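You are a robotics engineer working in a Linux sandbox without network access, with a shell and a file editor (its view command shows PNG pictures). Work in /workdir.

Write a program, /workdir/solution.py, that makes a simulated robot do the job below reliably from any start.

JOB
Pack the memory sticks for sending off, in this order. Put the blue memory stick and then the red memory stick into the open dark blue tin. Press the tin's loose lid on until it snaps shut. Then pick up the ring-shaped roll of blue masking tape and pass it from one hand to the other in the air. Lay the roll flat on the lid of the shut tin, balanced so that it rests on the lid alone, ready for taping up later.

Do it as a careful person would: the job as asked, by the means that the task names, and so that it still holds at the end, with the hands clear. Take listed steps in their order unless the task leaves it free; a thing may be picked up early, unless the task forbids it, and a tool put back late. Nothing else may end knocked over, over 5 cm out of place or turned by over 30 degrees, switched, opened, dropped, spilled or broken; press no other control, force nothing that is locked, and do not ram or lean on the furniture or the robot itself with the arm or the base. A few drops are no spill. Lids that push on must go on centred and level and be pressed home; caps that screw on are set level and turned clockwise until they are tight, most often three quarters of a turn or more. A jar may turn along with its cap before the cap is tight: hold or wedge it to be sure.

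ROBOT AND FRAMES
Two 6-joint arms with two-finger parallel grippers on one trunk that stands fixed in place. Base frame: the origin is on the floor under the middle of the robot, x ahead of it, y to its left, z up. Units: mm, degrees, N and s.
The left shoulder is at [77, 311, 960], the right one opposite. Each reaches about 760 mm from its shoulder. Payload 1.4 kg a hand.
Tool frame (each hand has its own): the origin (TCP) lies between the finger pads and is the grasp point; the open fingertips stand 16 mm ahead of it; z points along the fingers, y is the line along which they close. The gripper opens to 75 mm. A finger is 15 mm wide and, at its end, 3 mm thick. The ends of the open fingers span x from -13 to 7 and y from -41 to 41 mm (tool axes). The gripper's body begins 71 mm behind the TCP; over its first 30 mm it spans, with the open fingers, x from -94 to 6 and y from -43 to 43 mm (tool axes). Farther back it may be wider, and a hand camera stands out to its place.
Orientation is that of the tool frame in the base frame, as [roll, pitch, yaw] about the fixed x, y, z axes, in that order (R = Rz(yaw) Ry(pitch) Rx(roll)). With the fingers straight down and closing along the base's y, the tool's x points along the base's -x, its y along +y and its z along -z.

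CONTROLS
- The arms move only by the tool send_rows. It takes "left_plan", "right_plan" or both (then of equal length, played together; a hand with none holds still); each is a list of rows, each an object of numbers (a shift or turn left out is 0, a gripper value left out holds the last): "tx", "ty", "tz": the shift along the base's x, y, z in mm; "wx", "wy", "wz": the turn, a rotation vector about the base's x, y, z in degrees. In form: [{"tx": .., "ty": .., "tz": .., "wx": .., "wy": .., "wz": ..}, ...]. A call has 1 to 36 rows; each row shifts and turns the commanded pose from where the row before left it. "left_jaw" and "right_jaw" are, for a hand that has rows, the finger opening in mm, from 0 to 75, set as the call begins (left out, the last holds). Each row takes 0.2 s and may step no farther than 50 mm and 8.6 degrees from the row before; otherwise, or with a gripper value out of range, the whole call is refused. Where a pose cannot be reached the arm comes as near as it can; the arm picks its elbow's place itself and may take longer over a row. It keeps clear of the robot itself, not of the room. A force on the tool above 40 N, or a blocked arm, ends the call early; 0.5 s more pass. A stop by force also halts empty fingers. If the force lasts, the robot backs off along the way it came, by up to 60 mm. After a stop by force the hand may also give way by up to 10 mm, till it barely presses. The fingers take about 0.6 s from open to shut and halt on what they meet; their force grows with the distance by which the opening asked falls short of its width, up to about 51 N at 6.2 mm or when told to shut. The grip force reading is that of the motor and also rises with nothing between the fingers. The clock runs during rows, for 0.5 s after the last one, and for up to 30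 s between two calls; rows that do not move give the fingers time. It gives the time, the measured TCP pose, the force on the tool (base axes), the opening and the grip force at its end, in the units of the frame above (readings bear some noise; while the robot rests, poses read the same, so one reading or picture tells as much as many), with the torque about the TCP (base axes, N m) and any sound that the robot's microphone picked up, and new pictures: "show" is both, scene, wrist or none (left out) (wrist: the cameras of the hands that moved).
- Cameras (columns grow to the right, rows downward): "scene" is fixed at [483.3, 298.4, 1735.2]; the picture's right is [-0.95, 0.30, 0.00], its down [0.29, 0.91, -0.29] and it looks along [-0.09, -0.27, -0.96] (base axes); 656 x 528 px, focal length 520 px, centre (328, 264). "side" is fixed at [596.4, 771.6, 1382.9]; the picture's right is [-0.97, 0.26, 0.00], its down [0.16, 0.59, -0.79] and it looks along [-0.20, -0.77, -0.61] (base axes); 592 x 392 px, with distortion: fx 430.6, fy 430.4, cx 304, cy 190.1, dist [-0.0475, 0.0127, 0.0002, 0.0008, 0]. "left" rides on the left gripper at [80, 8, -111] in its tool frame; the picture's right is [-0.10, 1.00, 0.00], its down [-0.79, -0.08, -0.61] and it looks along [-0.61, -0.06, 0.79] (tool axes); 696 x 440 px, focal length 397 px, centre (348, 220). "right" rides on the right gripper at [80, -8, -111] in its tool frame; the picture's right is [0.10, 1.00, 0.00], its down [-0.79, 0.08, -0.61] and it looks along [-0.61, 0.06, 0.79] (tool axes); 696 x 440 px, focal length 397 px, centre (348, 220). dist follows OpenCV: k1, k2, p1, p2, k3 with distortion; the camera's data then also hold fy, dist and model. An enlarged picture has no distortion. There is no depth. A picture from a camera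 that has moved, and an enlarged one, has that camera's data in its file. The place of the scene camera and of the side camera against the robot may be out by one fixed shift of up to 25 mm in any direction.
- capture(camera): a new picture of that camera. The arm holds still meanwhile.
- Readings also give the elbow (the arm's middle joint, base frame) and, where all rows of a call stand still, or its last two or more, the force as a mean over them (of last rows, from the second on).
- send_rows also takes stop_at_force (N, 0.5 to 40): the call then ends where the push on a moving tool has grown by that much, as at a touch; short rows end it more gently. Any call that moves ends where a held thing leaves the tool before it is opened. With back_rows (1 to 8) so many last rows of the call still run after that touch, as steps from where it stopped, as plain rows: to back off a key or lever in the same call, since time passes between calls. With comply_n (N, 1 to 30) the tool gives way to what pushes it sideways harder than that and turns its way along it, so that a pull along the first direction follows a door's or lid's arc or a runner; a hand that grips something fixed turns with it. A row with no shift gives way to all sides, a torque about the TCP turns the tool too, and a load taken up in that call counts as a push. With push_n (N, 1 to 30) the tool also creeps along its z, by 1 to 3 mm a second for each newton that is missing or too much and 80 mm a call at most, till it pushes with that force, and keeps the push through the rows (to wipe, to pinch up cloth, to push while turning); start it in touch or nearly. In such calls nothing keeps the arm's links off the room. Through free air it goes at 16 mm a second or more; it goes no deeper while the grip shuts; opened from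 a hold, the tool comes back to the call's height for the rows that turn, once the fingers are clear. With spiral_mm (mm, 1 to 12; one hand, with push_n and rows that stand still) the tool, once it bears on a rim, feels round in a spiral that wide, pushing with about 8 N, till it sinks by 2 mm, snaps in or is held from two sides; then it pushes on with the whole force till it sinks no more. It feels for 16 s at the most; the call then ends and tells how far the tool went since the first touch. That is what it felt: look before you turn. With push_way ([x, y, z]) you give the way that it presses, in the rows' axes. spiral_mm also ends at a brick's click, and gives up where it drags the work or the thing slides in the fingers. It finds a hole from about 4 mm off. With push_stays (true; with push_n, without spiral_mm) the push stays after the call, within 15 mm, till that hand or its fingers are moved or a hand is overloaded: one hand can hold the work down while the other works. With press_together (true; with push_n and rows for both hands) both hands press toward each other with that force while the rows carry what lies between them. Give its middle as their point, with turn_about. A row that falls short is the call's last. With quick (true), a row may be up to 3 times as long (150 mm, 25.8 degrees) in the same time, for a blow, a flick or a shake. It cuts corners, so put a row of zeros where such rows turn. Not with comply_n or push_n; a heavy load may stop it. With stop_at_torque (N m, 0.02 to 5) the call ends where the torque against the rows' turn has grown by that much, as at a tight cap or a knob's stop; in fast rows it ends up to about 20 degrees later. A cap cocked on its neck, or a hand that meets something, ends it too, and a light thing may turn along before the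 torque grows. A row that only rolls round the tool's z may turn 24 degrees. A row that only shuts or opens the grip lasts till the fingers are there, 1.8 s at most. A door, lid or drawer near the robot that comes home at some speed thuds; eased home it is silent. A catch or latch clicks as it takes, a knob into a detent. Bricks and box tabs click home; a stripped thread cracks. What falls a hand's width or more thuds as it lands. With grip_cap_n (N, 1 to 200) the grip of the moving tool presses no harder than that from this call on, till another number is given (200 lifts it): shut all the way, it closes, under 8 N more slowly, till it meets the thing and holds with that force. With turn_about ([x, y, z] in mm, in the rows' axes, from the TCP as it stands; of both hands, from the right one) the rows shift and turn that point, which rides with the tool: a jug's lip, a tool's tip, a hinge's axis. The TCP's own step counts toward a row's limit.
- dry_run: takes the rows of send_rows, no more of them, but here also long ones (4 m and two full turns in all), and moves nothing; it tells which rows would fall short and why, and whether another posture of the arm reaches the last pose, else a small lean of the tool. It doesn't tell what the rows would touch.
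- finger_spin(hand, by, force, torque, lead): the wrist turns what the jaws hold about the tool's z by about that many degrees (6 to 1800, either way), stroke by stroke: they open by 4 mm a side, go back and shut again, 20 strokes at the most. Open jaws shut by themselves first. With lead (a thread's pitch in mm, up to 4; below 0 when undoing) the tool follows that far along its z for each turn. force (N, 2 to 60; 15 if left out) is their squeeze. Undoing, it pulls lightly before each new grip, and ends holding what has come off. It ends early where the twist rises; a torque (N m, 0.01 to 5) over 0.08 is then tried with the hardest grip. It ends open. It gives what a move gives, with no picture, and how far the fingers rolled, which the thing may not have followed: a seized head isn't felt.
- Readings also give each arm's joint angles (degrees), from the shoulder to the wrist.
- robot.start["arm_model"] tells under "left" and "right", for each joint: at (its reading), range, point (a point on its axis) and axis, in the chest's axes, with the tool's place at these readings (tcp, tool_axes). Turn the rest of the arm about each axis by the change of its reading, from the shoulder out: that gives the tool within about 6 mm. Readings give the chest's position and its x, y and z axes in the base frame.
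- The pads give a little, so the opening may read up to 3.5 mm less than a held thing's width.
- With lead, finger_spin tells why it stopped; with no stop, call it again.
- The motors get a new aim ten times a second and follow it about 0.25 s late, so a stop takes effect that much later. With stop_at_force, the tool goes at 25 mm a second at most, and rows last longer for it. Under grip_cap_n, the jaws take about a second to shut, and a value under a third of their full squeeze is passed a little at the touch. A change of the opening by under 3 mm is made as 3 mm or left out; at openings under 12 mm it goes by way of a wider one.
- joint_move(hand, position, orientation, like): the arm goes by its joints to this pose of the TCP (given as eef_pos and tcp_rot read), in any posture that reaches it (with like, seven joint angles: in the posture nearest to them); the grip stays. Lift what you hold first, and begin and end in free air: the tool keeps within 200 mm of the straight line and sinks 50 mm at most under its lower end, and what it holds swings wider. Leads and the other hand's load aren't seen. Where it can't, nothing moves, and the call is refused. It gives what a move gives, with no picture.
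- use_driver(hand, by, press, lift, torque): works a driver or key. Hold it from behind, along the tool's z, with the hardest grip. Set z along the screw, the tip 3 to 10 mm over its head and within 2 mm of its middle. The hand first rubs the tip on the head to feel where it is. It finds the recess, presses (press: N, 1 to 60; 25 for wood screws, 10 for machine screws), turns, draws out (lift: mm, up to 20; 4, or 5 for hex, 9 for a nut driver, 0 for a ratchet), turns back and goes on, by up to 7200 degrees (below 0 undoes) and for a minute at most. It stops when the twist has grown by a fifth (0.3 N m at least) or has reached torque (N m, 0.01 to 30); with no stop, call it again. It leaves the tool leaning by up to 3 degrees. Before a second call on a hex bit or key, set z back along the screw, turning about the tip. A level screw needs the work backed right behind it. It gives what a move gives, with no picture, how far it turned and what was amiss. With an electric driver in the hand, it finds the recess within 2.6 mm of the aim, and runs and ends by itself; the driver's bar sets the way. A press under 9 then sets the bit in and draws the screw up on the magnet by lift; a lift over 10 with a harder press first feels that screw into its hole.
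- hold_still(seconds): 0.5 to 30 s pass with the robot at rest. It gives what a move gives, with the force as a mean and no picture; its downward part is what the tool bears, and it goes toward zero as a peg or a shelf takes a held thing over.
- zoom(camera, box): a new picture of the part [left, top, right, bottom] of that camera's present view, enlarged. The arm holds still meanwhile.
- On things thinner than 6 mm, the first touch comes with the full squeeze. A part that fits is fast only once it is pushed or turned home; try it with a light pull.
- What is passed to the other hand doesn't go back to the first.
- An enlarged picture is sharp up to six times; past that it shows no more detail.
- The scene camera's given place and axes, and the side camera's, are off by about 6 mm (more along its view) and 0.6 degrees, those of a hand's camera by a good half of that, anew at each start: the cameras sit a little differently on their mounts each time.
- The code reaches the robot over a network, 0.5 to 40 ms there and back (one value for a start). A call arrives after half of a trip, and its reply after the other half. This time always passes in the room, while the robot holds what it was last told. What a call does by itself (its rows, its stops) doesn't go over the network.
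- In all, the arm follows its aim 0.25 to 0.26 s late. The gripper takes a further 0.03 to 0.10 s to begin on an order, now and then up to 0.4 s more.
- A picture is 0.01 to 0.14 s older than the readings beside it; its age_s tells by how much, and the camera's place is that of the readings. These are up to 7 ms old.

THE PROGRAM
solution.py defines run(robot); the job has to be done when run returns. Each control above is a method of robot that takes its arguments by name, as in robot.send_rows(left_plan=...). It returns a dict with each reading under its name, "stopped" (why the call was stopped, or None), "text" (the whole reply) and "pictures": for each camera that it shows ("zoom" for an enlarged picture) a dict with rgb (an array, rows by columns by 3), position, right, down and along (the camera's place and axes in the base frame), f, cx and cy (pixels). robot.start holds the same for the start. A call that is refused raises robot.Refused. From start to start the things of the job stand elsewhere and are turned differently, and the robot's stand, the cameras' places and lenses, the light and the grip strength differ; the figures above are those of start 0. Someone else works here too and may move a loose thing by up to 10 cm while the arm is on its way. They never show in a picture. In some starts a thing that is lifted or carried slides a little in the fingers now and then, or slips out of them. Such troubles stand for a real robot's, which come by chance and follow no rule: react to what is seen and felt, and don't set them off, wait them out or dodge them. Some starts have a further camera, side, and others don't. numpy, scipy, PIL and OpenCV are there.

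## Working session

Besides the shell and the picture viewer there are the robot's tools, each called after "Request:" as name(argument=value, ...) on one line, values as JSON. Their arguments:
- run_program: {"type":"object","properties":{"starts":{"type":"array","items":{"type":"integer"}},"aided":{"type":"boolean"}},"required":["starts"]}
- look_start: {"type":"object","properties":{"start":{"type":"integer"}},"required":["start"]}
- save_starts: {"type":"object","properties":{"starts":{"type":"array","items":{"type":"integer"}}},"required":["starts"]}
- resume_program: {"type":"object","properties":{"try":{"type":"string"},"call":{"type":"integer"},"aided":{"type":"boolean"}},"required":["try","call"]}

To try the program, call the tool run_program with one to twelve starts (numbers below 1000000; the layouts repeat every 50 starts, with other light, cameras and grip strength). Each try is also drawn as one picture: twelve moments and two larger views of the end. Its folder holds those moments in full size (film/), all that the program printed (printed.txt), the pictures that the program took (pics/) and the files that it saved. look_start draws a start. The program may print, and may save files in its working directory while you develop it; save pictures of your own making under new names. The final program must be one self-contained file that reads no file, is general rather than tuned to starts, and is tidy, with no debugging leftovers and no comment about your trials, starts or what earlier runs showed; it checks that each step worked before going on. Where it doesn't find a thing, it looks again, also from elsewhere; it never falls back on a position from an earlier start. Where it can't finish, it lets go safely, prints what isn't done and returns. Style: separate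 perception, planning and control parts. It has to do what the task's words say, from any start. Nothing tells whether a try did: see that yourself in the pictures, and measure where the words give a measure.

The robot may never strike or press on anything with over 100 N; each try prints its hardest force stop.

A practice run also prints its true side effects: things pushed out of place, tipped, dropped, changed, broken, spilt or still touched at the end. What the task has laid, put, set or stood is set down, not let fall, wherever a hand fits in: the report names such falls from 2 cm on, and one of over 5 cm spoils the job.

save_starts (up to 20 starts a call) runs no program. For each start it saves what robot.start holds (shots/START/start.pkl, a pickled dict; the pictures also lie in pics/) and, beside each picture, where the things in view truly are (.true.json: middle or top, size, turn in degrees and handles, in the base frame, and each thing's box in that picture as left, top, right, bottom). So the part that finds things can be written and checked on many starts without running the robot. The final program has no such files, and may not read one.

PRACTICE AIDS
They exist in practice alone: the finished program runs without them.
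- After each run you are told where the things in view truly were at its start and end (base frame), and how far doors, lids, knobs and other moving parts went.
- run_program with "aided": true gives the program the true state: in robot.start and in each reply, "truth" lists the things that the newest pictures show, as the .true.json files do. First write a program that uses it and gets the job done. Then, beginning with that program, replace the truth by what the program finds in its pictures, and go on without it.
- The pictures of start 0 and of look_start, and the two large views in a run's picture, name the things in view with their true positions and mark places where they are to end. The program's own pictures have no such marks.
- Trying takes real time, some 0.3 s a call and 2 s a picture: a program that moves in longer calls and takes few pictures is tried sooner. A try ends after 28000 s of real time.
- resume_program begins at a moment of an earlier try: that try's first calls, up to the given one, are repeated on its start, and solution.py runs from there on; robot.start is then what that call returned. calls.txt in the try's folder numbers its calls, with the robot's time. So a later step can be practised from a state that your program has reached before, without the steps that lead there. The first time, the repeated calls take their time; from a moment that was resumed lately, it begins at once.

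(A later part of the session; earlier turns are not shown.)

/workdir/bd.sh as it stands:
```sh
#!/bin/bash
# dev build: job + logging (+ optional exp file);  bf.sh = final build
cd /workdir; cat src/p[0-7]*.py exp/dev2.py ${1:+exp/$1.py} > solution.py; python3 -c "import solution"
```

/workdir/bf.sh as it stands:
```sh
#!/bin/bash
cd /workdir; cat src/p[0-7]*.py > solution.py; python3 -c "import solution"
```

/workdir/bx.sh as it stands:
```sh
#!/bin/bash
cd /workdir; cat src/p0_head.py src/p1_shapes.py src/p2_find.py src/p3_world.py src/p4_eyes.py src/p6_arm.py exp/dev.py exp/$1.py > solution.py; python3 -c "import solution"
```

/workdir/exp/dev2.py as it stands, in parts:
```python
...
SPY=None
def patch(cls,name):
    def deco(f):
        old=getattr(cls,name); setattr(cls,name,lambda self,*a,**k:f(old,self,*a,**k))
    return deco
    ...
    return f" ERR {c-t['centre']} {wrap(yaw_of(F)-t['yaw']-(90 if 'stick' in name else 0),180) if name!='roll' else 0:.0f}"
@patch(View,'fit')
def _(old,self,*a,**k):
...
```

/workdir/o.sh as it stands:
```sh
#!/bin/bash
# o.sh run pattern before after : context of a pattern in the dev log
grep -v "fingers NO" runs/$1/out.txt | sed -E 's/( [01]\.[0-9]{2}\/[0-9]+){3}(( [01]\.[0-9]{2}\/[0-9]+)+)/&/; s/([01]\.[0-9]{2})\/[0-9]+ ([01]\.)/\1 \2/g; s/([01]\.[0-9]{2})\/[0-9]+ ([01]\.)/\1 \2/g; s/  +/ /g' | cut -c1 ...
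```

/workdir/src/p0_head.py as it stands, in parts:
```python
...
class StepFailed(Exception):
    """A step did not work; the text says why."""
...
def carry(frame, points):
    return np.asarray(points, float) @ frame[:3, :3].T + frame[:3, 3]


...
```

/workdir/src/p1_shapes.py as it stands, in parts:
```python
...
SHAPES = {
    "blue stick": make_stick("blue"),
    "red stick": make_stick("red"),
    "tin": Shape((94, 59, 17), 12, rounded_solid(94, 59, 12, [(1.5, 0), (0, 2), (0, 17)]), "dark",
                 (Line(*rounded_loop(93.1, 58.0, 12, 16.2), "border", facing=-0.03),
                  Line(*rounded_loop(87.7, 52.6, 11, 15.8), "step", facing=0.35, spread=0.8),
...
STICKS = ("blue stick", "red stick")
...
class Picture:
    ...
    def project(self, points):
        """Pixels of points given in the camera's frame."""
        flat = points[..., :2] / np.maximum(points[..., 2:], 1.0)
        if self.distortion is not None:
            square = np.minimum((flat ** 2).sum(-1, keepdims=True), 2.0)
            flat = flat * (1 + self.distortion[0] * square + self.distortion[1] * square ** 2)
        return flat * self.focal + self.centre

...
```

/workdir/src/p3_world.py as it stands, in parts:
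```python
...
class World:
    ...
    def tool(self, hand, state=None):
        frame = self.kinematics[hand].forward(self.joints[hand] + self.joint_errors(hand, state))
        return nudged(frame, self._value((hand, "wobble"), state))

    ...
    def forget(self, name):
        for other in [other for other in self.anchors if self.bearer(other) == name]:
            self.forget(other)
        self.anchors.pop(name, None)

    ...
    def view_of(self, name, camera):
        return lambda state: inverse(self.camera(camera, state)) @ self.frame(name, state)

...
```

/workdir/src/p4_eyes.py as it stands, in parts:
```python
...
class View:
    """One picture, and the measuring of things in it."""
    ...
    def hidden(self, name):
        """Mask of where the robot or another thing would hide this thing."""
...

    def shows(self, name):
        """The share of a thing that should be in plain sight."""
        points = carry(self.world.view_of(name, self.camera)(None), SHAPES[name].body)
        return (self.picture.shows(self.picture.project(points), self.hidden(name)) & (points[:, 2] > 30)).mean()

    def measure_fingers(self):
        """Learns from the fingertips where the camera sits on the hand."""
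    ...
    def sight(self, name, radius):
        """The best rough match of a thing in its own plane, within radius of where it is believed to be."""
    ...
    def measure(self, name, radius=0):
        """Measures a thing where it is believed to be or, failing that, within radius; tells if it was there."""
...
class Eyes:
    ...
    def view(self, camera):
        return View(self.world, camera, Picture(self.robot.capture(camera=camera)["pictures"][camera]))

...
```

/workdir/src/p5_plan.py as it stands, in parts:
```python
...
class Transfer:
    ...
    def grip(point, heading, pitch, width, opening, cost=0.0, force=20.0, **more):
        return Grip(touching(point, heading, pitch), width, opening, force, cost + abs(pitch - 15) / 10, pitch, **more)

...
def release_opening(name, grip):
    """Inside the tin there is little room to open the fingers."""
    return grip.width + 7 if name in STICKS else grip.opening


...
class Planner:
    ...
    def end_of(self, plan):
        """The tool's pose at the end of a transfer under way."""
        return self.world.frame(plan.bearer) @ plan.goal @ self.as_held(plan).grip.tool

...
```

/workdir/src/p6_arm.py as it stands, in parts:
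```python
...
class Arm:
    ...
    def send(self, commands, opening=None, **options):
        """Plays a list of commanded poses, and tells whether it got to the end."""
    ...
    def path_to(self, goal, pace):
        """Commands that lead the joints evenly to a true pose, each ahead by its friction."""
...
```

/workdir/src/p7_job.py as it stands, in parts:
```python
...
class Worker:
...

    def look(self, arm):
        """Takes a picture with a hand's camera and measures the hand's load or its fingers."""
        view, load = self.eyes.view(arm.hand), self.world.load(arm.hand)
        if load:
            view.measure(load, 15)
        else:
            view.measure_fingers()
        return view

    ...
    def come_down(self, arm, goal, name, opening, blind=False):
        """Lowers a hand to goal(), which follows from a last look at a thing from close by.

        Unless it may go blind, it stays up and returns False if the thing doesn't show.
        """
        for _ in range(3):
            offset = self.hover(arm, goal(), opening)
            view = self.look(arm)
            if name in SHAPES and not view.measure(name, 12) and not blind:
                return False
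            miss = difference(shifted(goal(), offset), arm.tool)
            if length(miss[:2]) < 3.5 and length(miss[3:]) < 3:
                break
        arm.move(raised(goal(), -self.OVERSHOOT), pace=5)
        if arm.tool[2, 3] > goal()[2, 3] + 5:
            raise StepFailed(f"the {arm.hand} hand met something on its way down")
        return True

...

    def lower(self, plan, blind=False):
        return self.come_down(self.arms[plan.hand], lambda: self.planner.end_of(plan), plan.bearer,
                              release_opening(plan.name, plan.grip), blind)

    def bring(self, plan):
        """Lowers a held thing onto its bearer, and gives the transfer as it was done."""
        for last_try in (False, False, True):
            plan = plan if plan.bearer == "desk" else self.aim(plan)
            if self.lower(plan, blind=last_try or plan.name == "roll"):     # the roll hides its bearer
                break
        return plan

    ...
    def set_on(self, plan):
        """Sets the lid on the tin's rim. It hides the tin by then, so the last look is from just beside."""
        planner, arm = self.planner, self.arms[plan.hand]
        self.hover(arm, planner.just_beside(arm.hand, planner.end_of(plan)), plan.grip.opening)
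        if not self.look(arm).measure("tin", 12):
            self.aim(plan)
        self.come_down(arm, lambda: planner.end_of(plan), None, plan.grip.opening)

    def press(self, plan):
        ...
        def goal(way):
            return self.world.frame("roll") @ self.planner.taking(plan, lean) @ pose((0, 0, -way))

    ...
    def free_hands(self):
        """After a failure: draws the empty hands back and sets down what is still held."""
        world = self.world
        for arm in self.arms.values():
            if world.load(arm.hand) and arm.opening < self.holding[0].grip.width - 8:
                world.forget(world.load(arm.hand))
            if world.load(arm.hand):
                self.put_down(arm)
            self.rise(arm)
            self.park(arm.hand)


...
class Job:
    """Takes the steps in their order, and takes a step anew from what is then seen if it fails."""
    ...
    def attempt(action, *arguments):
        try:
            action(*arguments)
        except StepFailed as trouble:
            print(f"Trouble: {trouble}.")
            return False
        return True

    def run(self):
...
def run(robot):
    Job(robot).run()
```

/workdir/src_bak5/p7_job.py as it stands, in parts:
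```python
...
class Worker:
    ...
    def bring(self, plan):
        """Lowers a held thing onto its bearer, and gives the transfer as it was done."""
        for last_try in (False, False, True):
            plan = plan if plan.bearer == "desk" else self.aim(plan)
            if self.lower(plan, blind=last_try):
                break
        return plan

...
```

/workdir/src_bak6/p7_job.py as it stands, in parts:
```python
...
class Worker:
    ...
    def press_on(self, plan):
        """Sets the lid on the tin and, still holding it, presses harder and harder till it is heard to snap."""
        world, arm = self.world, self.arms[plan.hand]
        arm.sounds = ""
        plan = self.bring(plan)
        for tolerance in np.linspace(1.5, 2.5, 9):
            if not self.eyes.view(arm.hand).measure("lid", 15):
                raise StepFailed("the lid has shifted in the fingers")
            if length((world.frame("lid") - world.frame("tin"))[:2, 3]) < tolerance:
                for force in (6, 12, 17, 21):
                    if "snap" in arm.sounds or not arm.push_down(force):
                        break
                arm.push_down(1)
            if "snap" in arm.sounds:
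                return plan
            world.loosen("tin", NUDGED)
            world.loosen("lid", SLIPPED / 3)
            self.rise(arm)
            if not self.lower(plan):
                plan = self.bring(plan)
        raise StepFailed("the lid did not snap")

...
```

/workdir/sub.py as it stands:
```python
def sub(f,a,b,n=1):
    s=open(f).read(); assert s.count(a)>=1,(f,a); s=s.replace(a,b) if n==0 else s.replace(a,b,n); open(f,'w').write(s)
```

```bash
cd /workdir; cp -r src src_bak7; cat > /tmp/e.py <<'E'
from sub import sub
f='src/p7_job.py'
sub(f,'''    def look(self, arm):
        """Takes a picture with a hand's camera and measures the hand's load or its fingers."""
        view, load''','''    def check_hold(self, arm):
        """Fails if the fingers have shut past the width of what they are to hold."""
        load = self.world.load(arm.hand)
        if load and arm.opening < self.holding[0].grip.width - 8:
            self.world.forget(load)
            raise StepFailed(f"the {load} has slipped out of the {arm.hand} hand")

    def look(self, arm):
        """Takes a picture with a hand's camera and measures the hand's load or its fingers."""
        self.check_hold(arm)
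        view, load''')
sub(f,'''            if name in SHAPES and not view.measure(name, 12) and not blind:''','''            if name and not view.measure(name, 12) and not blind:''')
sub(f,'''        """Lowers a hand to goal(), which follows from a last look at a thing from close by.
''','''        """Lowers a hand to goal(), which follows from a last look at its load and at a thing, if one is named.
''')
sub(f,'''    def lower(self, plan, blind=False):
        return self.come_down(self.arms[plan.hand], lambda: self.planner.end_of(plan), plan.bearer,
                              release_opening(plan.name, plan.grip), blind)

''','''    def lower(self, plan, blind=False):
        in_sight = "tin" if plan.name in STICKS and plan.bearer == "tin" else None      # a larger load hides its bearer
        return self.come_down(self.arms[plan.hand], lambda: self.planner.end_of(plan), in_sight,
                              release_opening(plan.name, plan.grip), blind)

''')
sub(f,'''            if self.lower(plan, blind=last_try or plan.name == "roll"):     # the roll hides its bearer
''','''            if self.lower(plan, blind=last_try):
''')
sub(f,'''        self.come_down(arm, lambda: planner.end_of(plan), None, plan.grip.opening)
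''','''        self.lower(plan)
''')
sub(f,'''        world = self.world
        for arm in self.arms.values():
            if world.load(arm.hand) and arm.opening < self.holding[0].grip.width - 8:
                world.forget(world.load(arm.hand))
            if world.load(arm.hand):
''','''        for arm in self.arms.values():
            self.check_hold(arm)
            if self.world.load(arm.hand):
''')
sub(f,'''        except StepFailed as trouble:
            print(f"Trouble''','''        except (StepFailed, np.linalg.LinAlgError) as trouble:
            print(f"Trouble''')
sub('src/p4_eyes.py','''    def shows(self, name):
        """The share of a thing that should be in plain sight."""
        points = carry(self.world.view_of(name, self.camera)(None), SHAPES[name].body)
        return (self.picture.shows(self.picture.project(points), self.hidden(name)) & (points[:, 2] > 30)).mean()

''','')
sub('exp/dev2.py','''@patch(View,'fit')''','''def _shows(self, name):
    points = carry(self.world.view_of(name, self.camera)(None), SHAPES[name].body)
    return (self.picture.shows(self.picture.project(points), self.hidden(name)) & (points[:, 2] > 30)).mean()
View.shows=_shows
@patch(View,'fit')''')
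E
PYTHONPATH=. python3 /tmp/e.py; cat sub.py; python3 - <<'E'
import pickle
for n in (1,2,3,4,5,6,8,9,10,11,12,13):
    s=pickle.load(open(f'/workdir/shots/{n}/start.pkl','rb')); print(n,s['left_eef_pos'],end='; ')
E
grep -n "shows" rp.py t4[0-5].py | head
```

```text
def sub(f,a,b,n=1):
    s=open(f).read(); assert s.count(a)>=1,(f,a); s=s.replace(a,b) if n==0 else s.replace(a,b,n); open(f,'w').write(s)
1 [277.2, 442.9, 956.0]; 2 [273.8, 448.3, 956.5]; 3 [350.1, 180.3, 959.0]; 4 [301.5, 142.1, 958.6]; 5 [346.5, 187.6, 958.4]; 6 [286.9, 426.0, 955.5]; 8 [354.3, 175.1, 958.4]; 9 [292.3, 416.5, 1006.8]; 10 [283.4, 432.4, 957.1]; 11 [302.4, 142.5, 958.0]; 12 [293.6, 156.2, 1000.0]; 13 [286.6, 427.3, 978.9]; 
```

```bash
cd /workdir; cat > exp/e31.py <<'E'

# fault injection: drop the load at a chosen moment
SCEN={277.2:('blue stick','carry',0.55),273.8:('red stick','carry',0.45),350.1:('red stick','hover',1),301.5:('lid','carry',0.6),
      346.5:('lid','hover',1),286.9:('lid','hover',2),354.3:('roll','carry',0.6),292.3:('roll','taker',0.7),283.4:('roll','hover',1),302.4:('blue stick','hover',1),
      293.6:('lid','carry',0.85),286.6:('roll','carry',0.9)}
FI={'done':False,'hovers':0,'armed':False}
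def drop(arm):
    FI['done']=True; print('DROP',SPY.n,arm.world.load(arm.hand),arm.tool[:3,3])
    arm.send([arm.command]*4,min(75,arm.opening+22)); arm.send([arm.command]*5,0)
@patch(Worker,'pick')
def _(old,self,plan):
    old(self,plan); FI['armed']=plan.name==FI['s'][0] and FI['s'][1]=='carry'
@patch(Worker,'hand_over')
def _(old,self,plan):
    old(self,plan); FI['armed']=FI['s'][1]=='taker'
@patch(Worker,'hover')
def _(old,self,arm,*a):
    r=old(self,arm,*a)
    if not FI['done'] and FI['s'][1]=='hover' and self.world.load(arm.hand)==FI['s'][0]:
        FI['hovers']+=1
        if FI['hovers']==FI['s'][2]: drop(arm)
    return r
@patch(Arm,'move')
def _(old,self,goal,pace=35,opening=None):
    if FI['armed'] and not FI['done'] and self.world.load(self.hand):
        p=self.path_to(goal,pace); self.send(p[:max(2,int(len(p)*FI['s'][2]))]); drop(self); raise StepFailed('the held thing left the tool')
    return old(self,goal,pace,opening)
def main(robot):
    FI['s']=SCEN[round(robot.start['left_eef_pos'][0],1)]; print('SCEN',FI['s']); Job(robot).run()
E
./bd.sh e31
```

```text
(no output)
```

Request:
run_program(starts=[1,2,3,4,5,6,8,9,10,11,12,13], aided=true)

```text
start 1: the program ran to its end; ended at 343 s after 220 calls; force stops 0; side effects: none; picture: runs/027_start1/film.png
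truly, at the start (base frame, mm): memory stick middle [550.0, 98.0, 754.0], turned 0.0 degrees; tin middle [584.0, -80.0, 758.0], turned -105.0 degrees; memory stick middle [560.0, -262.0, 754.0], turned 0.0 degrees; masking tape middle [455.0, 167.0, 762.0], turned -76.0 degrees; tin lid middle [560.0, -180.0, 751.0], turned 0.0 degrees
truly, at the end (base frame, mm): memory stick middle [576.0, -81.0, 758.0], turned -15.0 degrees; tin middle [566.0, -75.0, 758.0], turned -105.0 degrees; memory stick middle [553.0, -75.0, 758.0], turned -16.0 degrees; masking tape middle [564.0, -77.0, 783.0], turned -61.0 degrees; tin lid middle [566.0, -75.0, 769.0], turned 74.0 degrees
truly, parts that move: top pedestal drawer slides from 0 (shut) to 455 (open) mm: 0 at the start, 0 to 0 on the way, 0 at the end; recorder level wheel turns from 0 (shut) to 270 (open) degrees: 135 at the start, 135 to 135 on the way, 135 at the end; field recorder stop key slides from 0 (shut) to 2 (open) mm: -0 at the start, -0 to -0 on the way, -0 at the end; field recorder record key slides from 0 (shut) to 2 (open) mm: -0 at the start, -0 to -0 on the way, -0 at the end; test key slides from 0 (shut) to 2 (open) mm: -0 at the start, -0 to -0 on the way, -0 at the end; recorder power switch slides from 0 (shut) to 8 (open) mm: 0 at the start, 0 to 0 on the way, 0 at the end; tester switch turns from -12 (shut) to 12 (open) degrees: -12 at the start, -12 to -12 on the way, -12 at the end; middle pedestal drawer slides from 0 (shut) to 455 (open) mm: 0 at the start, 0 to 0 on the way, 0 at the end
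Trouble: the held thing left the tool.
Trouble: the blue stick has slipped out of the left hand.
END calls 220 clock 342.9 real 817

start 2: the program ran to its end; ended at 388 s after 95 calls; force stops 0; side effects: none; picture: runs/027_start2/film.png
truly, at the start (base frame, mm): memory stick middle [500.0, 98.0, 754.0], turned 0.0 degrees; tin middle [505.0, -59.0, 758.0], turned 42.0 degrees; memory stick middle [510.0, -262.0, 754.0], turned 0.0 degrees; masking tape middle [447.0, 235.0, 762.0], turned -131.0 degrees; tin lid middle [510.0, -180.0, 751.0], turned 0.0 degrees; patch lead plug middle [685.0, 0.0, 756.0], turned -112.0 degrees; memory card middle [670.0, 433.0, 772.0], turned -90.0 degrees; memory card middle [670.0, 399.0, 772.0], turned -90.0 degrees; card rack middle [670.0, 450.0, 759.0], turned -90.0 degrees
truly, at the end (base frame, mm): memory stick middle [496.0, -52.0, 758.0], turned -48.0 degrees; tin middle [505.0, -61.0, 758.0], turned 43.0 degrees; memory stick middle [521.0, -211.0, 757.0], turned -57.0 degrees; masking tape middle [447.0, 235.0, 762.0], turned -131.0 degrees; tin lid middle [510.0, -180.0, 751.0], turned 0.0 degrees
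truly, parts that move: top pedestal drawer slides from 0 (shut) to 455 (open) mm: 0 at the start, 0 to 0 on the way, 0 at the end; recorder level wheel turns from 0 (shut) to 270 (open) degrees: 135 at the start, 135 to 135 on the way, 135 at the end; field recorder stop key slides from 0 (shut) to 2 (open) mm: -0 at the start, -0 to -0 on the way, -0 at the end; field recorder record key slides from 0 (shut) to 2 (open) mm: -0 at the start, -0 to -0 on the way, -0 at the end; recorder power switch slides from 0 (shut) to 8 (open) mm: 0 at the start, 0 to 0 on the way, 0 at the end; test key slides from 0 (shut) to 2 (open) mm: -0 at the start, -0 to -0 on the way, -0 at the end
Trouble: the held thing left the tool.
Trouble: the red stick has slipped out of the right hand.
Trouble: no way was found to move the red stick.
Trouble: no way was found to move the red stick.
Trouble: no way was found to move the red stick.
Trouble: no way was found to move the red stick.
Trouble: no way was found to move the red stick.
Trouble: no way was found to move the red stick.
Trouble: no way was found to move the red stick.
Trouble: no way was found to move the red stick.
Trouble: no way was found to move the red stick.
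Trouble: no way was found to move the red stick.
Not done: putting the red memory stick into the tin.
Not done: pressing the lid shut.
Not done: passing the roll over and laying it on the lid.
END calls 95 clock 94.4 real 1020

start 3: the program ran to its end; ended at 265 s after 164 calls; force stops 0; side effects: none; picture: runs/027_start3/film.png
truly, at the start (base frame, mm): memory stick middle [500.0, 148.0, 754.0], turned 0.0 degrees; tin middle [503.0, -34.0, 758.0], turned 48.0 degrees; memory stick middle [510.0, -212.0, 754.0], turned 0.0 degrees; masking tape middle [440.0, 331.0, 762.0], turned 178.0 degrees; tin lid middle [510.0, -130.0, 751.0], turned 0.0 degrees; patch lead plug middle [685.0, 160.0, 756.0], turned 112.0 degrees; patch lead plug middle [685.0, 50.0, 756.0], turned -112.0 degrees; field recorder stop key middle [700.0, 296.0, 790.0], slid to -0.0 (shut 0.0, open 2.0); field recorder record key middle [700.0, 328.0, 790.0], slid to -0.0 (shut 0.0, open 2.0); recorder level wheel middle [720.0, 266.0, 771.0], turned to 135.0 degrees (shut 0.0, open 270.0); recorder power switch middle [702.0, 372.0, 792.0], slid to 0.0 (shut 0.0, open 8.0); patch lead middle [724.0, 107.0, 753.0]
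truly, at the end (base frame, mm): memory stick middle [493.0, -27.0, 758.0], turned -44.0 degrees; tin middle [502.0, -36.0, 758.0], turned 46.0 degrees; memory stick middle [511.0, -47.0, 758.0], turned -45.0 degrees; masking tape middle [500.0, -40.0, 783.0], turned -156.0 degrees; tin lid middle [502.0, -36.0, 769.0], turned 47.0 degrees
truly, parts that move: field recorder stop key slides from 0 (shut) to 2 (open) mm: -0 at the start, -0 to -0 on the way, -0 at the end; field recorder record key slides from 0 (shut) to 2 (open) mm: -0 at the start, -0 to -0 on the way, -0 at the end; recorder level wheel turns from 0 (shut) to 270 (open) degrees: 135 at the start, 135 to 135 on the way, 135 at the end; recorder power switch slides from 0 (shut) to 8 (open) mm: 0 at the start, 0 to 0 on the way, 0 at the end; top pedestal drawer slides from 0 (shut) to 455 (open) mm: 0 at the start, 0 to 0 on the way, 0 at the end; test key slides from 0 (shut) to 2 (open) mm: -0 at the start, -0 to -0 on the way, -0 at the end; copy station switch turns from -12 (shut) to 12 (open) degrees: -12 at the start, -12 to -12 on the way, -12 at the end
Trouble: the red stick has slipped out of the right hand.
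END calls 164 clock 265.0 real 601

start 4: the program ran to its end; ended at 451 s after 253 calls; force stops 0; side effects: none; picture: runs/027_start4/film.png
truly, at the start (base frame, mm): memory stick middle [550.0, 98.0, 754.0], turned 0.0 degrees; tin middle [475.0, -27.0, 758.0], turned 77.0 degrees; memory stick middle [560.0, -262.0, 754.0], turned 0.0 degrees; masking tape middle [616.0, 254.0, 762.0], turned -3.0 degrees; tin lid middle [560.0, -180.0, 751.0], turned 0.0 degrees
truly, at the end (base frame, mm): memory stick middle [468.0, -17.0, 758.0], turned -13.0 degrees; tin middle [479.0, -20.0, 758.0], turned 77.0 degrees; memory stick middle [492.0, -26.0, 758.0], turned -13.0 degrees; masking tape middle [475.0, -25.0, 783.0], turned 5.0 degrees; tin lid middle [479.0, -20.0, 769.0], turned 76.0 degrees
truly, parts that move: top pedestal drawer slides from 0 (shut) to 455 (open) mm: 0 at the start, 0 to 0 on the way, 0 at the end; recorder level wheel turns from 0 (shut) to 270 (open) degrees: 135 at the start, 135 to 135 on the way, 135 at the end; field recorder stop key slides from 0 (shut) to 2 (open) mm: -0 at the start, -0 to -0 on the way, -0 at the end; field recorder record key slides from 0 (shut) to 2 (open) mm: -0 at the start, -0 to -0 on the way, -0 at the end; recorder power switch slides from 0 (shut) to 8 (open) mm: 0 at the start, 0 to 0 on the way, 0 at the end
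Trouble: the held thing left the tool.
Trouble: the lid has slipped out of the right hand.
Trouble: the lid is not under the hand.
Trouble: the right hand did not get hold of the roll.
Trouble: the right hand did not get hold of the roll.
END calls 253 clock 450.7 real 1014

start 5: the program ran to its end; ended at 309 s after 181 calls; force stops 0; side effects: none; picture: runs/027_start5/film.png
truly, at the start (base frame, mm): memory stick middle [500.0, 148.0, 754.0], turned 0.0 degrees; tin middle [501.0, -54.0, 758.0], turned 157.0 degrees; memory stick middle [510.0, -212.0, 754.0], turned 0.0 degrees; masking tape middle [415.0, 338.0, 762.0], turned -28.0 degrees; tin lid middle [510.0, -130.0, 751.0], turned 0.0 degrees; patch lead plug middle [685.0, 160.0, 756.0], turned 112.0 degrees; field recorder stop key middle [700.0, 296.0, 790.0], slid to -0.0 (shut 0.0, open 2.0); patch lead plug middle [685.0, 50.0, 756.0], turned -112.0 degrees; field recorder record key middle [700.0, 328.0, 790.0], slid to -0.0 (shut 0.0, open 2.0); recorder level wheel middle [720.0, 266.0, 771.0], turned to 135.0 degrees (shut 0.0, open 270.0); recorder power switch middle [702.0, 372.0, 792.0], slid to 0.0 (shut 0.0, open 8.0); patch lead middle [724.0, 107.0, 753.0]
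truly, at the end (base frame, mm): memory stick middle [466.0, -21.0, 758.0], turned -112.0 degrees; tin middle [463.0, -35.0, 758.0], turned 158.0 degrees; memory stick middle [460.0, -49.0, 758.0], turned 68.0 degrees; masking tape middle [461.0, -40.0, 783.0], turned -10.0 degrees; tin lid middle [463.0, -35.0, 769.0], turned -22.0 degrees
truly, parts that move: field recorder stop key slides from 0 (shut) to 2 (open) mm: -0 at the start, -0 to -0 on the way, -0 at the end; field recorder record key slides from 0 (shut) to 2 (open) mm: -0 at the start, -0 to -0 on the way, -0 at the end; recorder level wheel turns from 0 (shut) to 270 (open) degrees: 135 at the start, 135 to 135 on the way, 135 at the end; recorder power switch slides from 0 (shut) to 8 (open) mm: 0 at the start, 0 to 0 on the way, 0 at the end; top pedestal drawer slides from 0 (shut) to 455 (open) mm: 0 at the start, 0 to 0 on the way, 0 at the end; middle pedestal drawer slides from 0 (shut) to 455 (open) mm: 0 at the start, 0 to 0 on the way, 0 at the end
Trouble: the lid has slipped out of the right hand.
Trouble: the lid does not sit as it should.
END calls 181 clock 309.1 real 765

start 6: the program ran to its end; ended at 355 s after 240 calls; force stops 0; side effects: none; picture: runs/027_start6/film.png
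truly, at the start (base frame, mm): memory stick middle [500.0, 48.0, 754.0], turned 0.0 degrees; tin middle [427.0, -104.0, 758.0], turned -58.0 degrees; memory stick middle [510.0, -312.0, 754.0], turned 0.0 degrees; masking tape middle [515.0, 201.0, 762.0], turned -172.0 degrees; tin lid middle [510.0, -230.0, 751.0], turned 0.0 degrees; memory card middle [670.0, 417.0, 772.0], turned -90.0 degrees; memory card middle [670.0, 451.0, 772.0], turned -90.0 degrees; memory card middle [670.0, 383.0, 772.0], turned -90.0 degrees; card rack middle [670.0, 400.0, 759.0], turned -90.0 degrees; memory card middle [670.0, 349.0, 772.0], turned -90.0 degrees; patch lead plug middle [685.0, -50.0, 756.0], turned -112.0 degrees; solid state drive middle [644.0, 630.0, 808.0], turned -90.0 degrees
truly, at the end (base frame, mm): memory stick middle [445.0, -108.0, 758.0], turned 34.0 degrees; tin middle [430.0, -112.0, 758.0], turned -55.0 degrees; memory stick middle [423.0, -123.0, 758.0], turned 35.0 degrees; masking tape middle [427.0, -115.0, 783.0], turned -154.0 degrees; tin lid middle [430.0, -112.0, 769.0], turned -57.0 degrees
truly, parts that move: top pedestal drawer slides from 0 (shut) to 455 (open) mm: 0 at the start, 0 to 0 on the way, 0 at the end; recorder level wheel turns from 0 (shut) to 270 (open) degrees: 135 at the start, 135 to 135 on the way, 135 at the end; field recorder stop key slides from 0 (shut) to 2 (open) mm: -0 at the start, -0 to -0 on the way, -0 at the end; field recorder record key slides from 0 (shut) to 2 (open) mm: -0 at the start, -0 to -0 on the way, -0 at the end; recorder power switch slides from 0 (shut) to 8 (open) mm: 0 at the start, 0 to 0 on the way, 0 at the end; middle pedestal drawer slides from 0 (shut) to 455 (open)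 mm: 0 at the start, 0 to 0 on the way, 0 at the end; test key slides from 0 (shut) to 2 (open) mm: -0 at the start, -0 to -0 on the way, -0 at the end; copy station switch turns from -12 (shut) to 12 (open) degrees: -12 at the start, -12 to -12 on the way, -12 at the end
Trouble: the red stick is not under the hand.
Trouble: the lid has slipped out of the right hand.
Trouble: the lid does not sit as it should.
Trouble: the left hand met something on its way down.
Trouble: the left hand met something on its way down.
END calls 240 clock 355.2 real 841

start 8: the program ran to its end; ended at 308 s after 183 calls; force stops 0; side effects: none; picture: runs/027_start8/film.png
truly, at the start (base frame, mm): memory stick middle [450.0, 98.0, 754.0], turned 0.0 degrees; tin middle [492.0, -19.0, 758.0], turned 95.0 degrees; memory stick middle [460.0, -262.0, 754.0], turned 0.0 degrees; masking tape middle [508.0, 298.0, 762.0], turned 37.0 degrees; tin lid middle [460.0, -180.0, 751.0], turned 0.0 degrees; patch lead plug middle [635.0, 110.0, 756.0], turned 112.0 degrees; field recorder stop key middle [650.0, 246.0, 790.0], slid to -0.0 (shut 0.0, open 2.0); field recorder record key middle [650.0, 278.0, 790.0], slid to -0.0 (shut 0.0, open 2.0); recorder level wheel middle [670.0, 216.0, 771.0], turned to 135.0 degrees (shut 0.0, open 270.0); recorder power switch middle [652.0, 322.0, 792.0], slid to 0.0 (shut 0.0, open 8.0); patch lead plug middle [635.0, 0.0, 756.0], turned -112.0 degrees; memory card middle [620.0, 399.0, 772.0], turned -90.0 degrees; patch lead middle [674.0, 57.0, 753.0]; field recorder middle [718.0, 280.0, 769.0], turned -90.0 degrees; memory card middle [620.0, 433.0, 772.0], turned -90.0 degrees; card rack middle [620.0, 450.0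, 759.0], turned -90.0 degrees
truly, at the end (base frame, mm): memory stick middle [483.0, -20.0, 758.0], turned 5.0 degrees; tin middle [493.0, -18.0, 758.0], turned 95.0 degrees; memory stick middle [507.0, -16.0, 758.0], turned 4.0 degrees; masking tape middle [491.0, -21.0, 783.0], turned 67.0 degrees; tin lid middle [493.0, -18.0, 769.0], turned 95.0 degrees; memory card middle [620.0, 399.0, 772.0], turned -90.0 degrees; card rack middle [620.0, 450.0, 759.0], turned -90.0 degrees; solid state drive middle [594.0, 680.0, 808.0], turned -90.0 degrees
truly, parts that move: field recorder stop key slides from 0 (shut) to 2 (open) mm: -0 at the start, -0 to -0 on the way, -0 at the end; field recorder record key slides from 0 (shut) to 2 (open) mm: -0 at the start, -0 to -0 on the way, -0 at the end; recorder level wheel turns from 0 (shut) to 270 (open) degrees: 135 at the start, 135 to 135 on the way, 135 at the end; recorder power switch slides from 0 (shut) to 8 (open) mm: 0 at the start, 0 to 0 on the way, 0 at the end; top pedestal drawer slides from 0 (shut) to 455 (open) mm: 0 at the start, 0 to 0 on the way, 0 at the end; test key slides from 0 (shut) to 2 (open) mm: -0 at the start, -0 to -0 on the way, -0 at the end; tester switch turns from -12 (shut) to 12 (open) degrees: -12 at the start, -12 to -12 on the way, -12 at the end; copy station switch turns from -12 (shut) to 12 (open) degrees: -12 at the start, -12 to -12 on the way, -12 at the end
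Trouble: the blue stick is not under the hand.
Trouble: the held thing left the tool.
Trouble: the roll has slipped out of the left hand.
END calls 183 clock 308.3 real 714

start 9: the program ran to its end; ended at 517 s after 395 calls; force stops 0; side effects: masking tape tipped; masking tape was dropped, not set down; picture: runs/027_start9/film.png
truly, at the start (base frame, mm): memory stick middle [500.0, 48.0, 754.0], turned 0.0 degrees; tin middle [391.0, -154.0, 758.0], turned 47.0 degrees; memory stick middle [510.0, -312.0, 754.0], turned 0.0 degrees; masking tape middle [540.0, 186.0, 762.0], turned 102.0 degrees; tin lid middle [510.0, -230.0, 751.0], turned 0.0 degrees; patch lead plug middle [685.0, -50.0, 756.0], turned -112.0 degrees; memory card middle [670.0, 417.0, 772.0], turned -90.0 degrees; memory card middle [670.0, 451.0, 772.0], turned -90.0 degrees; memory card middle [670.0, 383.0, 772.0], turned -90.0 degrees
truly, at the end (base frame, mm): tin middle [398.0, -149.0, 758.0], turned 45.0 degrees; masking tape middle [200.0, -43.0, 58.0], turned 65.0 degrees; tin lid middle [398.0, -149.0, 769.0], turned 47.0 degrees
truly, parts that move: top pedestal drawer slides from 0 (shut) to 455 (open) mm: 0 at the start, 0 to 0 on the way, 0 at the end; field recorder stop key slides from 0 (shut) to 2 (open) mm: -0 at the start, -0 to -0 on the way, -0 at the end; recorder level wheel turns from 0 (shut) to 270 (open) degrees: 135 at the start, 135 to 135 on the way, 135 at the end; field recorder record key slides from 0 (shut) to 2 (open) mm: -0 at the start, -0 to -0 on the way, -0 at the end; recorder power switch slides from 0 (shut) to 8 (open) mm: 0 at the start, 0 to 0 on the way, 0 at the end; middle pedestal drawer slides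 from 0 (shut) to 455 (open) mm: 0 at the start, 0 to 0 on the way, 0 at the end
Trouble: the held thing left the tool.
Trouble: the roll has slipped out of the right hand.
Trouble: not found: roll.
Trouble: not found: roll.
Trouble: not found: roll.
Trouble: not found: roll.
Trouble: not found: roll.
Trouble: not found: roll.
Trouble: not found: roll.
Trouble: not found: roll.
Trouble: not found: roll.
Trouble: not found: roll.
Not done: passing the roll over and laying it on the lid.
END calls 395 clock 517.0 real 1376

start 10: the program ran to its end; ended at 272 s after 149 calls; force stops 0; side effects: none; picture: runs/027_start10/film.png
truly, at the start (base frame, mm): memory stick middle [550.0, 48.0, 754.0], turned 0.0 degrees; tin middle [506.0, -108.0, 758.0], turned -105.0 degrees; memory stick middle [560.0, -312.0, 754.0], turned 0.0 degrees; masking tape middle [599.0, 216.0, 762.0], turned 33.0 degrees; tin lid middle [560.0, -230.0, 751.0], turned 0.0 degrees
truly, at the end (base frame, mm): memory stick middle [510.0, -92.0, 758.0], turned -22.0 degrees; tin middle [526.0, -92.0, 758.0], turned -112.0 degrees; memory stick middle [532.0, -97.0, 758.0], turned -18.0 degrees; masking tape middle [525.0, -95.0, 783.0], turned -116.0 degrees; tin lid middle [526.0, -92.0, 769.0], turned 69.0 degrees
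truly, parts that move: top pedestal drawer slides from 0 (shut) to 455 (open) mm: 0 at the start, 0 to 0 on the way, 0 at the end; recorder level wheel turns from 0 (shut) to 270 (open) degrees: 135 at the start, 135 to 135 on the way, 135 at the end; field recorder stop key slides from 0 (shut) to 2 (open) mm: -0 at the start, -0 to -0 on the way, -0 at the end; field recorder record key slides from 0 (shut) to 2 (open) mm: -0 at the start, -0 to -0 on the way, -0 at the end; recorder power switch slides from 0 (shut) to 8 (open) mm: 0 at the start, 0 to 0 on the way, 0 at the end
Trouble: the roll does not sit as it should.
END calls 149 clock 272.2 real 676

start 11: the program ran to its end; ended at 232 s after 127 calls; force stops 0; side effects: none; picture: runs/027_start11/film.png
truly, at the start (base frame, mm): memory stick middle [500.0, 98.0, 754.0], turned 0.0 degrees; tin middle [489.0, -4.0, 758.0], turned 11.0 degrees; memory stick middle [510.0, -262.0, 754.0], turned 0.0 degrees; masking tape middle [432.0, 243.0, 762.0], turned 64.0 degrees; tin lid middle [510.0, -180.0, 751.0], turned 0.0 degrees; patch lead plug middle [685.0, 110.0, 756.0], turned 112.0 degrees; patch lead plug middle [685.0, 0.0, 756.0], turned -112.0 degrees; field recorder stop key middle [700.0, 246.0, 790.0], slid to -0.0 (shut 0.0, open 2.0)
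truly, at the end (base frame, mm): memory stick middle [488.0, 13.0, 758.0], turned -84.0 degrees; tin middle [493.0, -2.0, 758.0], turned 11.0 degrees; memory stick middle [490.0, -14.0, 758.0], turned 100.0 degrees; masking tape middle [491.0, -2.0, 783.0], turned 77.0 degrees; tin lid middle [493.0, -2.0, 769.0], turned 11.0 degrees
truly, parts that move: field recorder stop key slides from 0 (shut) to 2 (open) mm: -0 at the start, -0 to -0 on the way, -0 at the end; recorder level wheel turns from 0 (shut) to 270 (open) degrees: 135 at the start, 135 to 135 on the way, 135 at the end; top pedestal drawer slides from 0 (shut) to 455 (open) mm: 0 at the start, 0 to 0 on the way, 0 at the end; field recorder record key slides from 0 (shut) to 2 (open) mm: -0 at the start, -0 to -0 on the way, -0 at the end; recorder power switch slides from 0 (shut) to 8 (open) mm: 0 at the start, 0 to 0 on the way, 0 at the end; test key slides from 0 (shut) to 2 (open) mm: -0 at the start, -0 to -0 on the way, -0 at the end
Trouble: the blue stick has slipped out of the left hand.
END calls 127 clock 231.7 real 520

start 12: the program ran to its end; ended at 253 s after 146 calls; force stops 0; side effects: none; picture: runs/027_start12/film.png
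truly, at the start (base frame, mm): memory stick middle [450.0, 148.0, 754.0], turned 0.0 degrees; tin middle [483.0, 41.0, 758.0], turned -75.0 degrees; memory stick middle [460.0, -212.0, 754.0], turned 0.0 degrees; masking tape middle [526.0, 321.0, 762.0], turned -48.0 degrees; tin lid middle [460.0, -130.0, 751.0], turned 0.0 degrees; patch lead plug middle [635.0, 160.0, 756.0], turned 112.0 degrees; patch lead plug middle [635.0, 50.0, 756.0], turned -112.0 degrees; field recorder stop key middle [650.0, 296.0, 790.0], slid to -0.0 (shut 0.0, open 2.0)
truly, at the end (base frame, mm): memory stick middle [474.0, -38.0, 758.0], turned 14.0 degrees; tin middle [486.0, -33.0, 758.0], turned -77.0 degrees; memory stick middle [499.0, -30.0, 758.0], turned 14.0 degrees; masking tape middle [484.0, -35.0, 783.0], turned -20.0 degrees; tin lid middle [486.0, -33.0, 769.0], turned 103.0 degrees; memory card middle [620.0, 449.0, 772.0], turned -90.0 degrees; memory card middle [620.0, 483.0, 772.0], turned -90.0 degrees; memory card middle [620.0, 517.0, 772.0], turned -90.0 degrees; card rack middle [620.0, 500.0, 759.0], turned -90.0 degrees
truly, parts that move: field recorder stop key slides from 0 (shut) to 2 (open) mm: -0 at the start, -0 to -0 on the way, -0 at the end; recorder level wheel turns from 0 (shut) to 270 (open) degrees: 135 at the start, 135 to 135 on the way, 135 at the end; field recorder record key slides from 0 (shut) to 2 (open) mm: -0 at the start, -0 to -0 on the way, -0 at the end; recorder power switch slides from 0 (shut) to 8 (open) mm: 0 at the start, 0 to 0 on the way, 0 at the end; top pedestal drawer slides from 0 (shut) to 455 (open) mm: 0 at the start, 0 to 0 on the way, 0 at the end; test key slides from 0 (shut) to 2 (open) mm: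 -0 at the start, -0 to -0 on the way, -0 at the end; tester switch turns from -12 (shut) to 12 (open) degrees: -12 at the start, -12 to -12 on the way, -12 at the end; middle pedestal drawer slides from 0 (shut) to 455 (open) mm: 0 at the start, 0 to 0 on the way, 0 at the end
Trouble: the held thing left the tool.
Trouble: the lid has slipped out of the right hand.
END calls 146 clock 252.7 real 649

start 13: the program ran to its end; ended at 254 s after 150 calls; force stops 0; side effects: none; picture: runs/027_start13/film.png
truly, at the start (base frame, mm): memory stick middle [500.0, 48.0, 754.0], turned 0.0 degrees; tin middle [524.0, -139.0, 758.0], turned 2.0 degrees; memory stick middle [510.0, -312.0, 754.0], turned 0.0 degrees; masking tape middle [530.0, 243.0, 762.0], turned -77.0 degrees; tin lid middle [510.0, -230.0, 751.0], turned 0.0 degrees; patch lead plug middle [685.0, -50.0, 756.0], turned -112.0 degrees; memory card middle [670.0, 349.0, 772.0], turned -90.0 degrees; card rack middle [670.0, 400.0, 759.0], turned -90.0 degrees; solid state drive middle [644.0, 630.0, 808.0], turned -90.0 degrees
truly, at the end (base frame, mm): memory stick middle [522.0, -128.0, 758.0], turned 91.0 degrees; tin middle [521.0, -139.0, 758.0], turned 2.0 degrees; memory stick middle [520.0, -151.0, 758.0], turned 92.0 degrees; masking tape middle [521.0, -139.0, 783.0], turned -116.0 degrees; tin lid middle [521.0, -139.0, 769.0], turned 2.0 degrees
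truly, parts that move: top pedestal drawer slides from 0 (shut) to 455 (open) mm: 0 at the start, 0 to 0 on the way, 0 at the end; recorder level wheel turns from 0 (shut) to 270 (open) degrees: 135 at the start, 135 to 135 on the way, 135 at the end; field recorder stop key slides from 0 (shut) to 2 (open) mm: -0 at the start, -0 to -0 on the way, -0 at the end; field recorder record key slides from 0 (shut) to 2 (open) mm: -0 at the start, -0 to -0 on the way, -0 at the end; recorder power switch slides from 0 (shut) to 8 (open) mm: 0 at the start, 0 to 0 on the way, 0 at the end; test key slides from 0 (shut) to 2 (open) mm: -0 at the start, -0 to -0 on the way, -0 at the end; middle pedestal drawer slides from 0 (shut) to 455 (open) mm: 0 at the start, 0 to 0 on the way, 0 at the end; copy station switch turns from -12 (shut) to 12 (open) degrees: -12 at the start, -12 to -12 on the way, -12 at the end
Trouble: the roll is not under the hand.
Trouble: the held thing left the tool.
Trouble: the roll has slipped out of the left hand.
END calls 150 clock 253.8 real 634
```

```bash
cd /workdir; echo "== 4"; ./o.sh 027_start4 "get hold" 9 1 | cut -c1-150; echo "== 6"; ./o.sh 027_start6 "met some" 8 1 | cut -c1-170;  echo "== 9"; ./o.sh 027_start9 "DROP" 4 4 | cut -c1-170
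```

```text
== 4
 jaw 144 left 0 -> 19.2 grip 30.6 F [-4.6, 0.4, 1.0]
 146 l roll@left ok sh0.8 0.92 0.92 0.93 0.92 0.93 0.93 0.92 0.93 0.92 0.93 0.92 0.93 0.93 0.93 0.22 0.19 0.93 0.16 0.91 0.20 0.33 0.06 0.93 0.19 0.92
 meeting [476.7 45.9 815. ] 19
 148 l roll@left ok sh0.8 0.91 0.91 0.91 0.91 0.45 0.89 0.92 0.90 0.90 0.86 0.93 0.92 0.90 0.91 0.45 0.23 0.91 0.23 0.90 0.10 0.91 0.23 0.35 0.10 0.91
 151 r roll@left ok sh0.8 0.83 0.83 0.83 0.83 0.20 0.83 0.83 0.83 0.83 0.83 0.82 0.83 0.83 0.82 0.83 0.83 0.82 0.47 0.83 0.82 0.30 0.83 0.83 0.83 0.83
 153 r roll@left ok sh0.8 0.87 0.85 0.86 0.85 0.85 0.86 0.87 0.85 0.85 0.86 0.87 0.86 0.86 0.85 0.85 0.86 0.85 0.86 0.87 0.85 0.85 0.86 0.85 0.85 0.85
 155 r roll@left ok sh0.8 0.87 0.87 0.87 0.86 0.86 0.87 0.86 0.86 0.87 0.87 0.87 0.87 0.87 0.87 0.87 0.87 0.87 0.86 0.87 0.86 0.86 0.86 0.87 0.86 0.87
 jaw 157 right 0 -> 26.1 grip 30.1 F [-0.9, -0.2, 0.6]
 jaw 158 right 46 -> 46.2 grip 0.0 F [-3.8, -0.8, 0.6]
Trouble: the right hand did not get hold of the roll.
 163 l roll@left ok sh0.8 0.91 0.89 0.89 0.90 0.91 0.91 0.55 0.90 0.41 0.82 0.56 0.89 0.89 0.89 0.66 0.23 0.90 0.15 0.89 0.26 0.90 0.21 0.40 0.13 0.90
--
 jaw 184 left 0 -> 18.9 grip 30.5 F [-5.1, 0.2, 0.8]
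 186 l roll@left ok sh0.8 0.94 0.94 0.94 0.94 0.95 0.94 0.95/263 d2.5/0.4 [ 9.9 -46. 19.3] yaw 179.1 tilt 35.2 ERR [ 2.4 -6.9 1.6] 0
 meeting [477.1 45.9 816.4] 20
 188 l roll@left ok sh0.8 0.29 0.92 0.92 0.93 0.91 0.95 0.62 0.92 0.93 0.87 0.93 0.94 0.92 0.93 0.16 0.25 0.91 0.16 0.94 0.15 0.93 0.29 0.93 0.03 0.92
 191 r roll@left ok sh0.8 0.85 0.84 0.85 0.85 0.85 0.85 0.83 0.85 0.85 0.85 0.85 0.85 0.84 0.84 0.85 0.84 0.84 0.85 0.85 0.84 0.85 0.84 0.84 0.84 0.85
 193 r roll@left ok sh0.8 0.85 0.85 0.86 0.86 0.85 0.85 0.85 0.85 0.85 0.85 0.85 0.85 0.86 0.85 0.85 0.85 0.86 0.85 0.85 0.85 0.85 0.86 0.86 0.85 0.86
 195 r roll@left ok sh0.8 0.85 0.86 0.85 0.86 0.86 0.85 0.86 0.86 0.85 0.86 0.86 0.86 0.85 0.86 0.86 0.85 0.86 0.86 0.86 0.86 0.86 0.86 0.86 0.85 0.85
 jaw 197 right 0 -> 26.1 grip 29.8 F [-3.1, -1.2, 0.1]
 jaw 198 right 46 -> 45.9 grip 0.2 F [-3.1, -1.8, -0.1]
Trouble: the right hand did not get hold of the roll.
 203 l roll@left ok sh0.8 0.95 0.95 0.95 0.95 0.33 0.82 0.93 0.95 0.36 0.91 0.93 0.94 0.95 0.94 0.94 0.20 0.93 0.94 0.95 0.34 0.95 0.14 0.32 0.18 0.95
== 6
 push 154 1 [ 414. -104.5 778.4] F [-0.7, 1.2, 4.6] ([428.0, -111.0, 758.0], 750.0) ([426.0, -107.0, 768.0], 767.0)
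 157 l lid@left ok sh0.8 1.00/172 d1.6/1.1 [ 1.8 -0. 11.6] yaw -179.9 tilt 24.5 ERR [-8. 0.3 -0.2] 0
 157 l tin@desk ok sh0.6 1.00/100 d4.1/0.8 [ 418.3 -110.4 749.6] yaw 122.4 tilt 0.1 ERR [-9.7 0.6 0.1] 0
 160 l lid@left ok sh0.8 1.00/172 d0.0/0.0 [ 1.8 -0. 11.6] yaw -179.9 tilt 24.5 ERR [-11.3 -2. 0. ] -1
 160 l tin@desk ok sh0.4 1.00/62 d2.6/0.2 [ 417.1 -110.4 749.6] yaw 122.0 tilt 0.1 ERR [-10.9 0.6 0.1] 0
 163 l lid@left ok sh0.8 0.99/171 d0.0/0.0 [ 1.8 -0. 11.6] yaw -179.9 tilt 24.5 ERR [-10.8 -0.2 -0.2] -0
 166 l lid@left ok sh0.8 0.99/171 d0.0/0.0 [ 1.8 -0. 11.6] yaw -179.9 tilt 24.5 ERR [-10.5 -0.1 0.5] -1
 down 167 None [-2.7 1.2 -5.2 0.7 0.6 0.1] F [-3.7, 5.1, 3.2] [ 1. 4. 16.]
Trouble: the left hand met something on its way down.
 169 l lid@left ok sh0.8 0.99/171 d0.0/0.0 [ 1.8 -0. 11.6] yaw -179.9 tilt 24.5 ERR [-9.9 -0.1 0.5] -0
 172 l lid@left ok sh0.8 1.00/172 d0.0/0.0 [ 1.8 -0. 11.6] yaw -179.9 tilt 24.5 ERR [-10. -1.8 -1.3] -1
 down 173 None [-3.5 1.7 -6.4 0.2 0.7 -0. ] F [-0.4, 1.0, 3.2] [58. 65. 0.]
 jaw 175 left 75.0 -> 74.9 grip 0.1 F [-0.4, 0.3, -0.1]
Trouble: the left hand met something on its way down.
 find 179 scene lid [473.7 -51.5 749.6] yaw -57.3 tilt 0.0 desk
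== 9
 203 r roll@left ok sh0.8 1.00/254 d1.9/0.1 [ 8.8 -45.8 15. ] yaw 176.7 tilt 34.7 ERR [-4.5 -4.1 1.4] 0
 jaw 205 right 0 -> 24.2 grip 33.6 F [-1.1, -1.6, 0.8]
 jaw 206 left 60 -> 60.0 grip 0.0 F [-2.4, 2.3, -0.4]
 210 r roll@right ok sh0.8 1.00/252 d2.8/1.8 [-6.3 45.1 22.3] yaw 165.6 tilt 5.1 ERR [-5.5 -3.3 1. ] 0
DROP 211 roll [348.5 -69. 811.6]
 # 212 heard: thud
Trouble: the held thing left the tool.
Trouble: the roll has slipped out of the right hand.
 find 217 scene roll NO None
```

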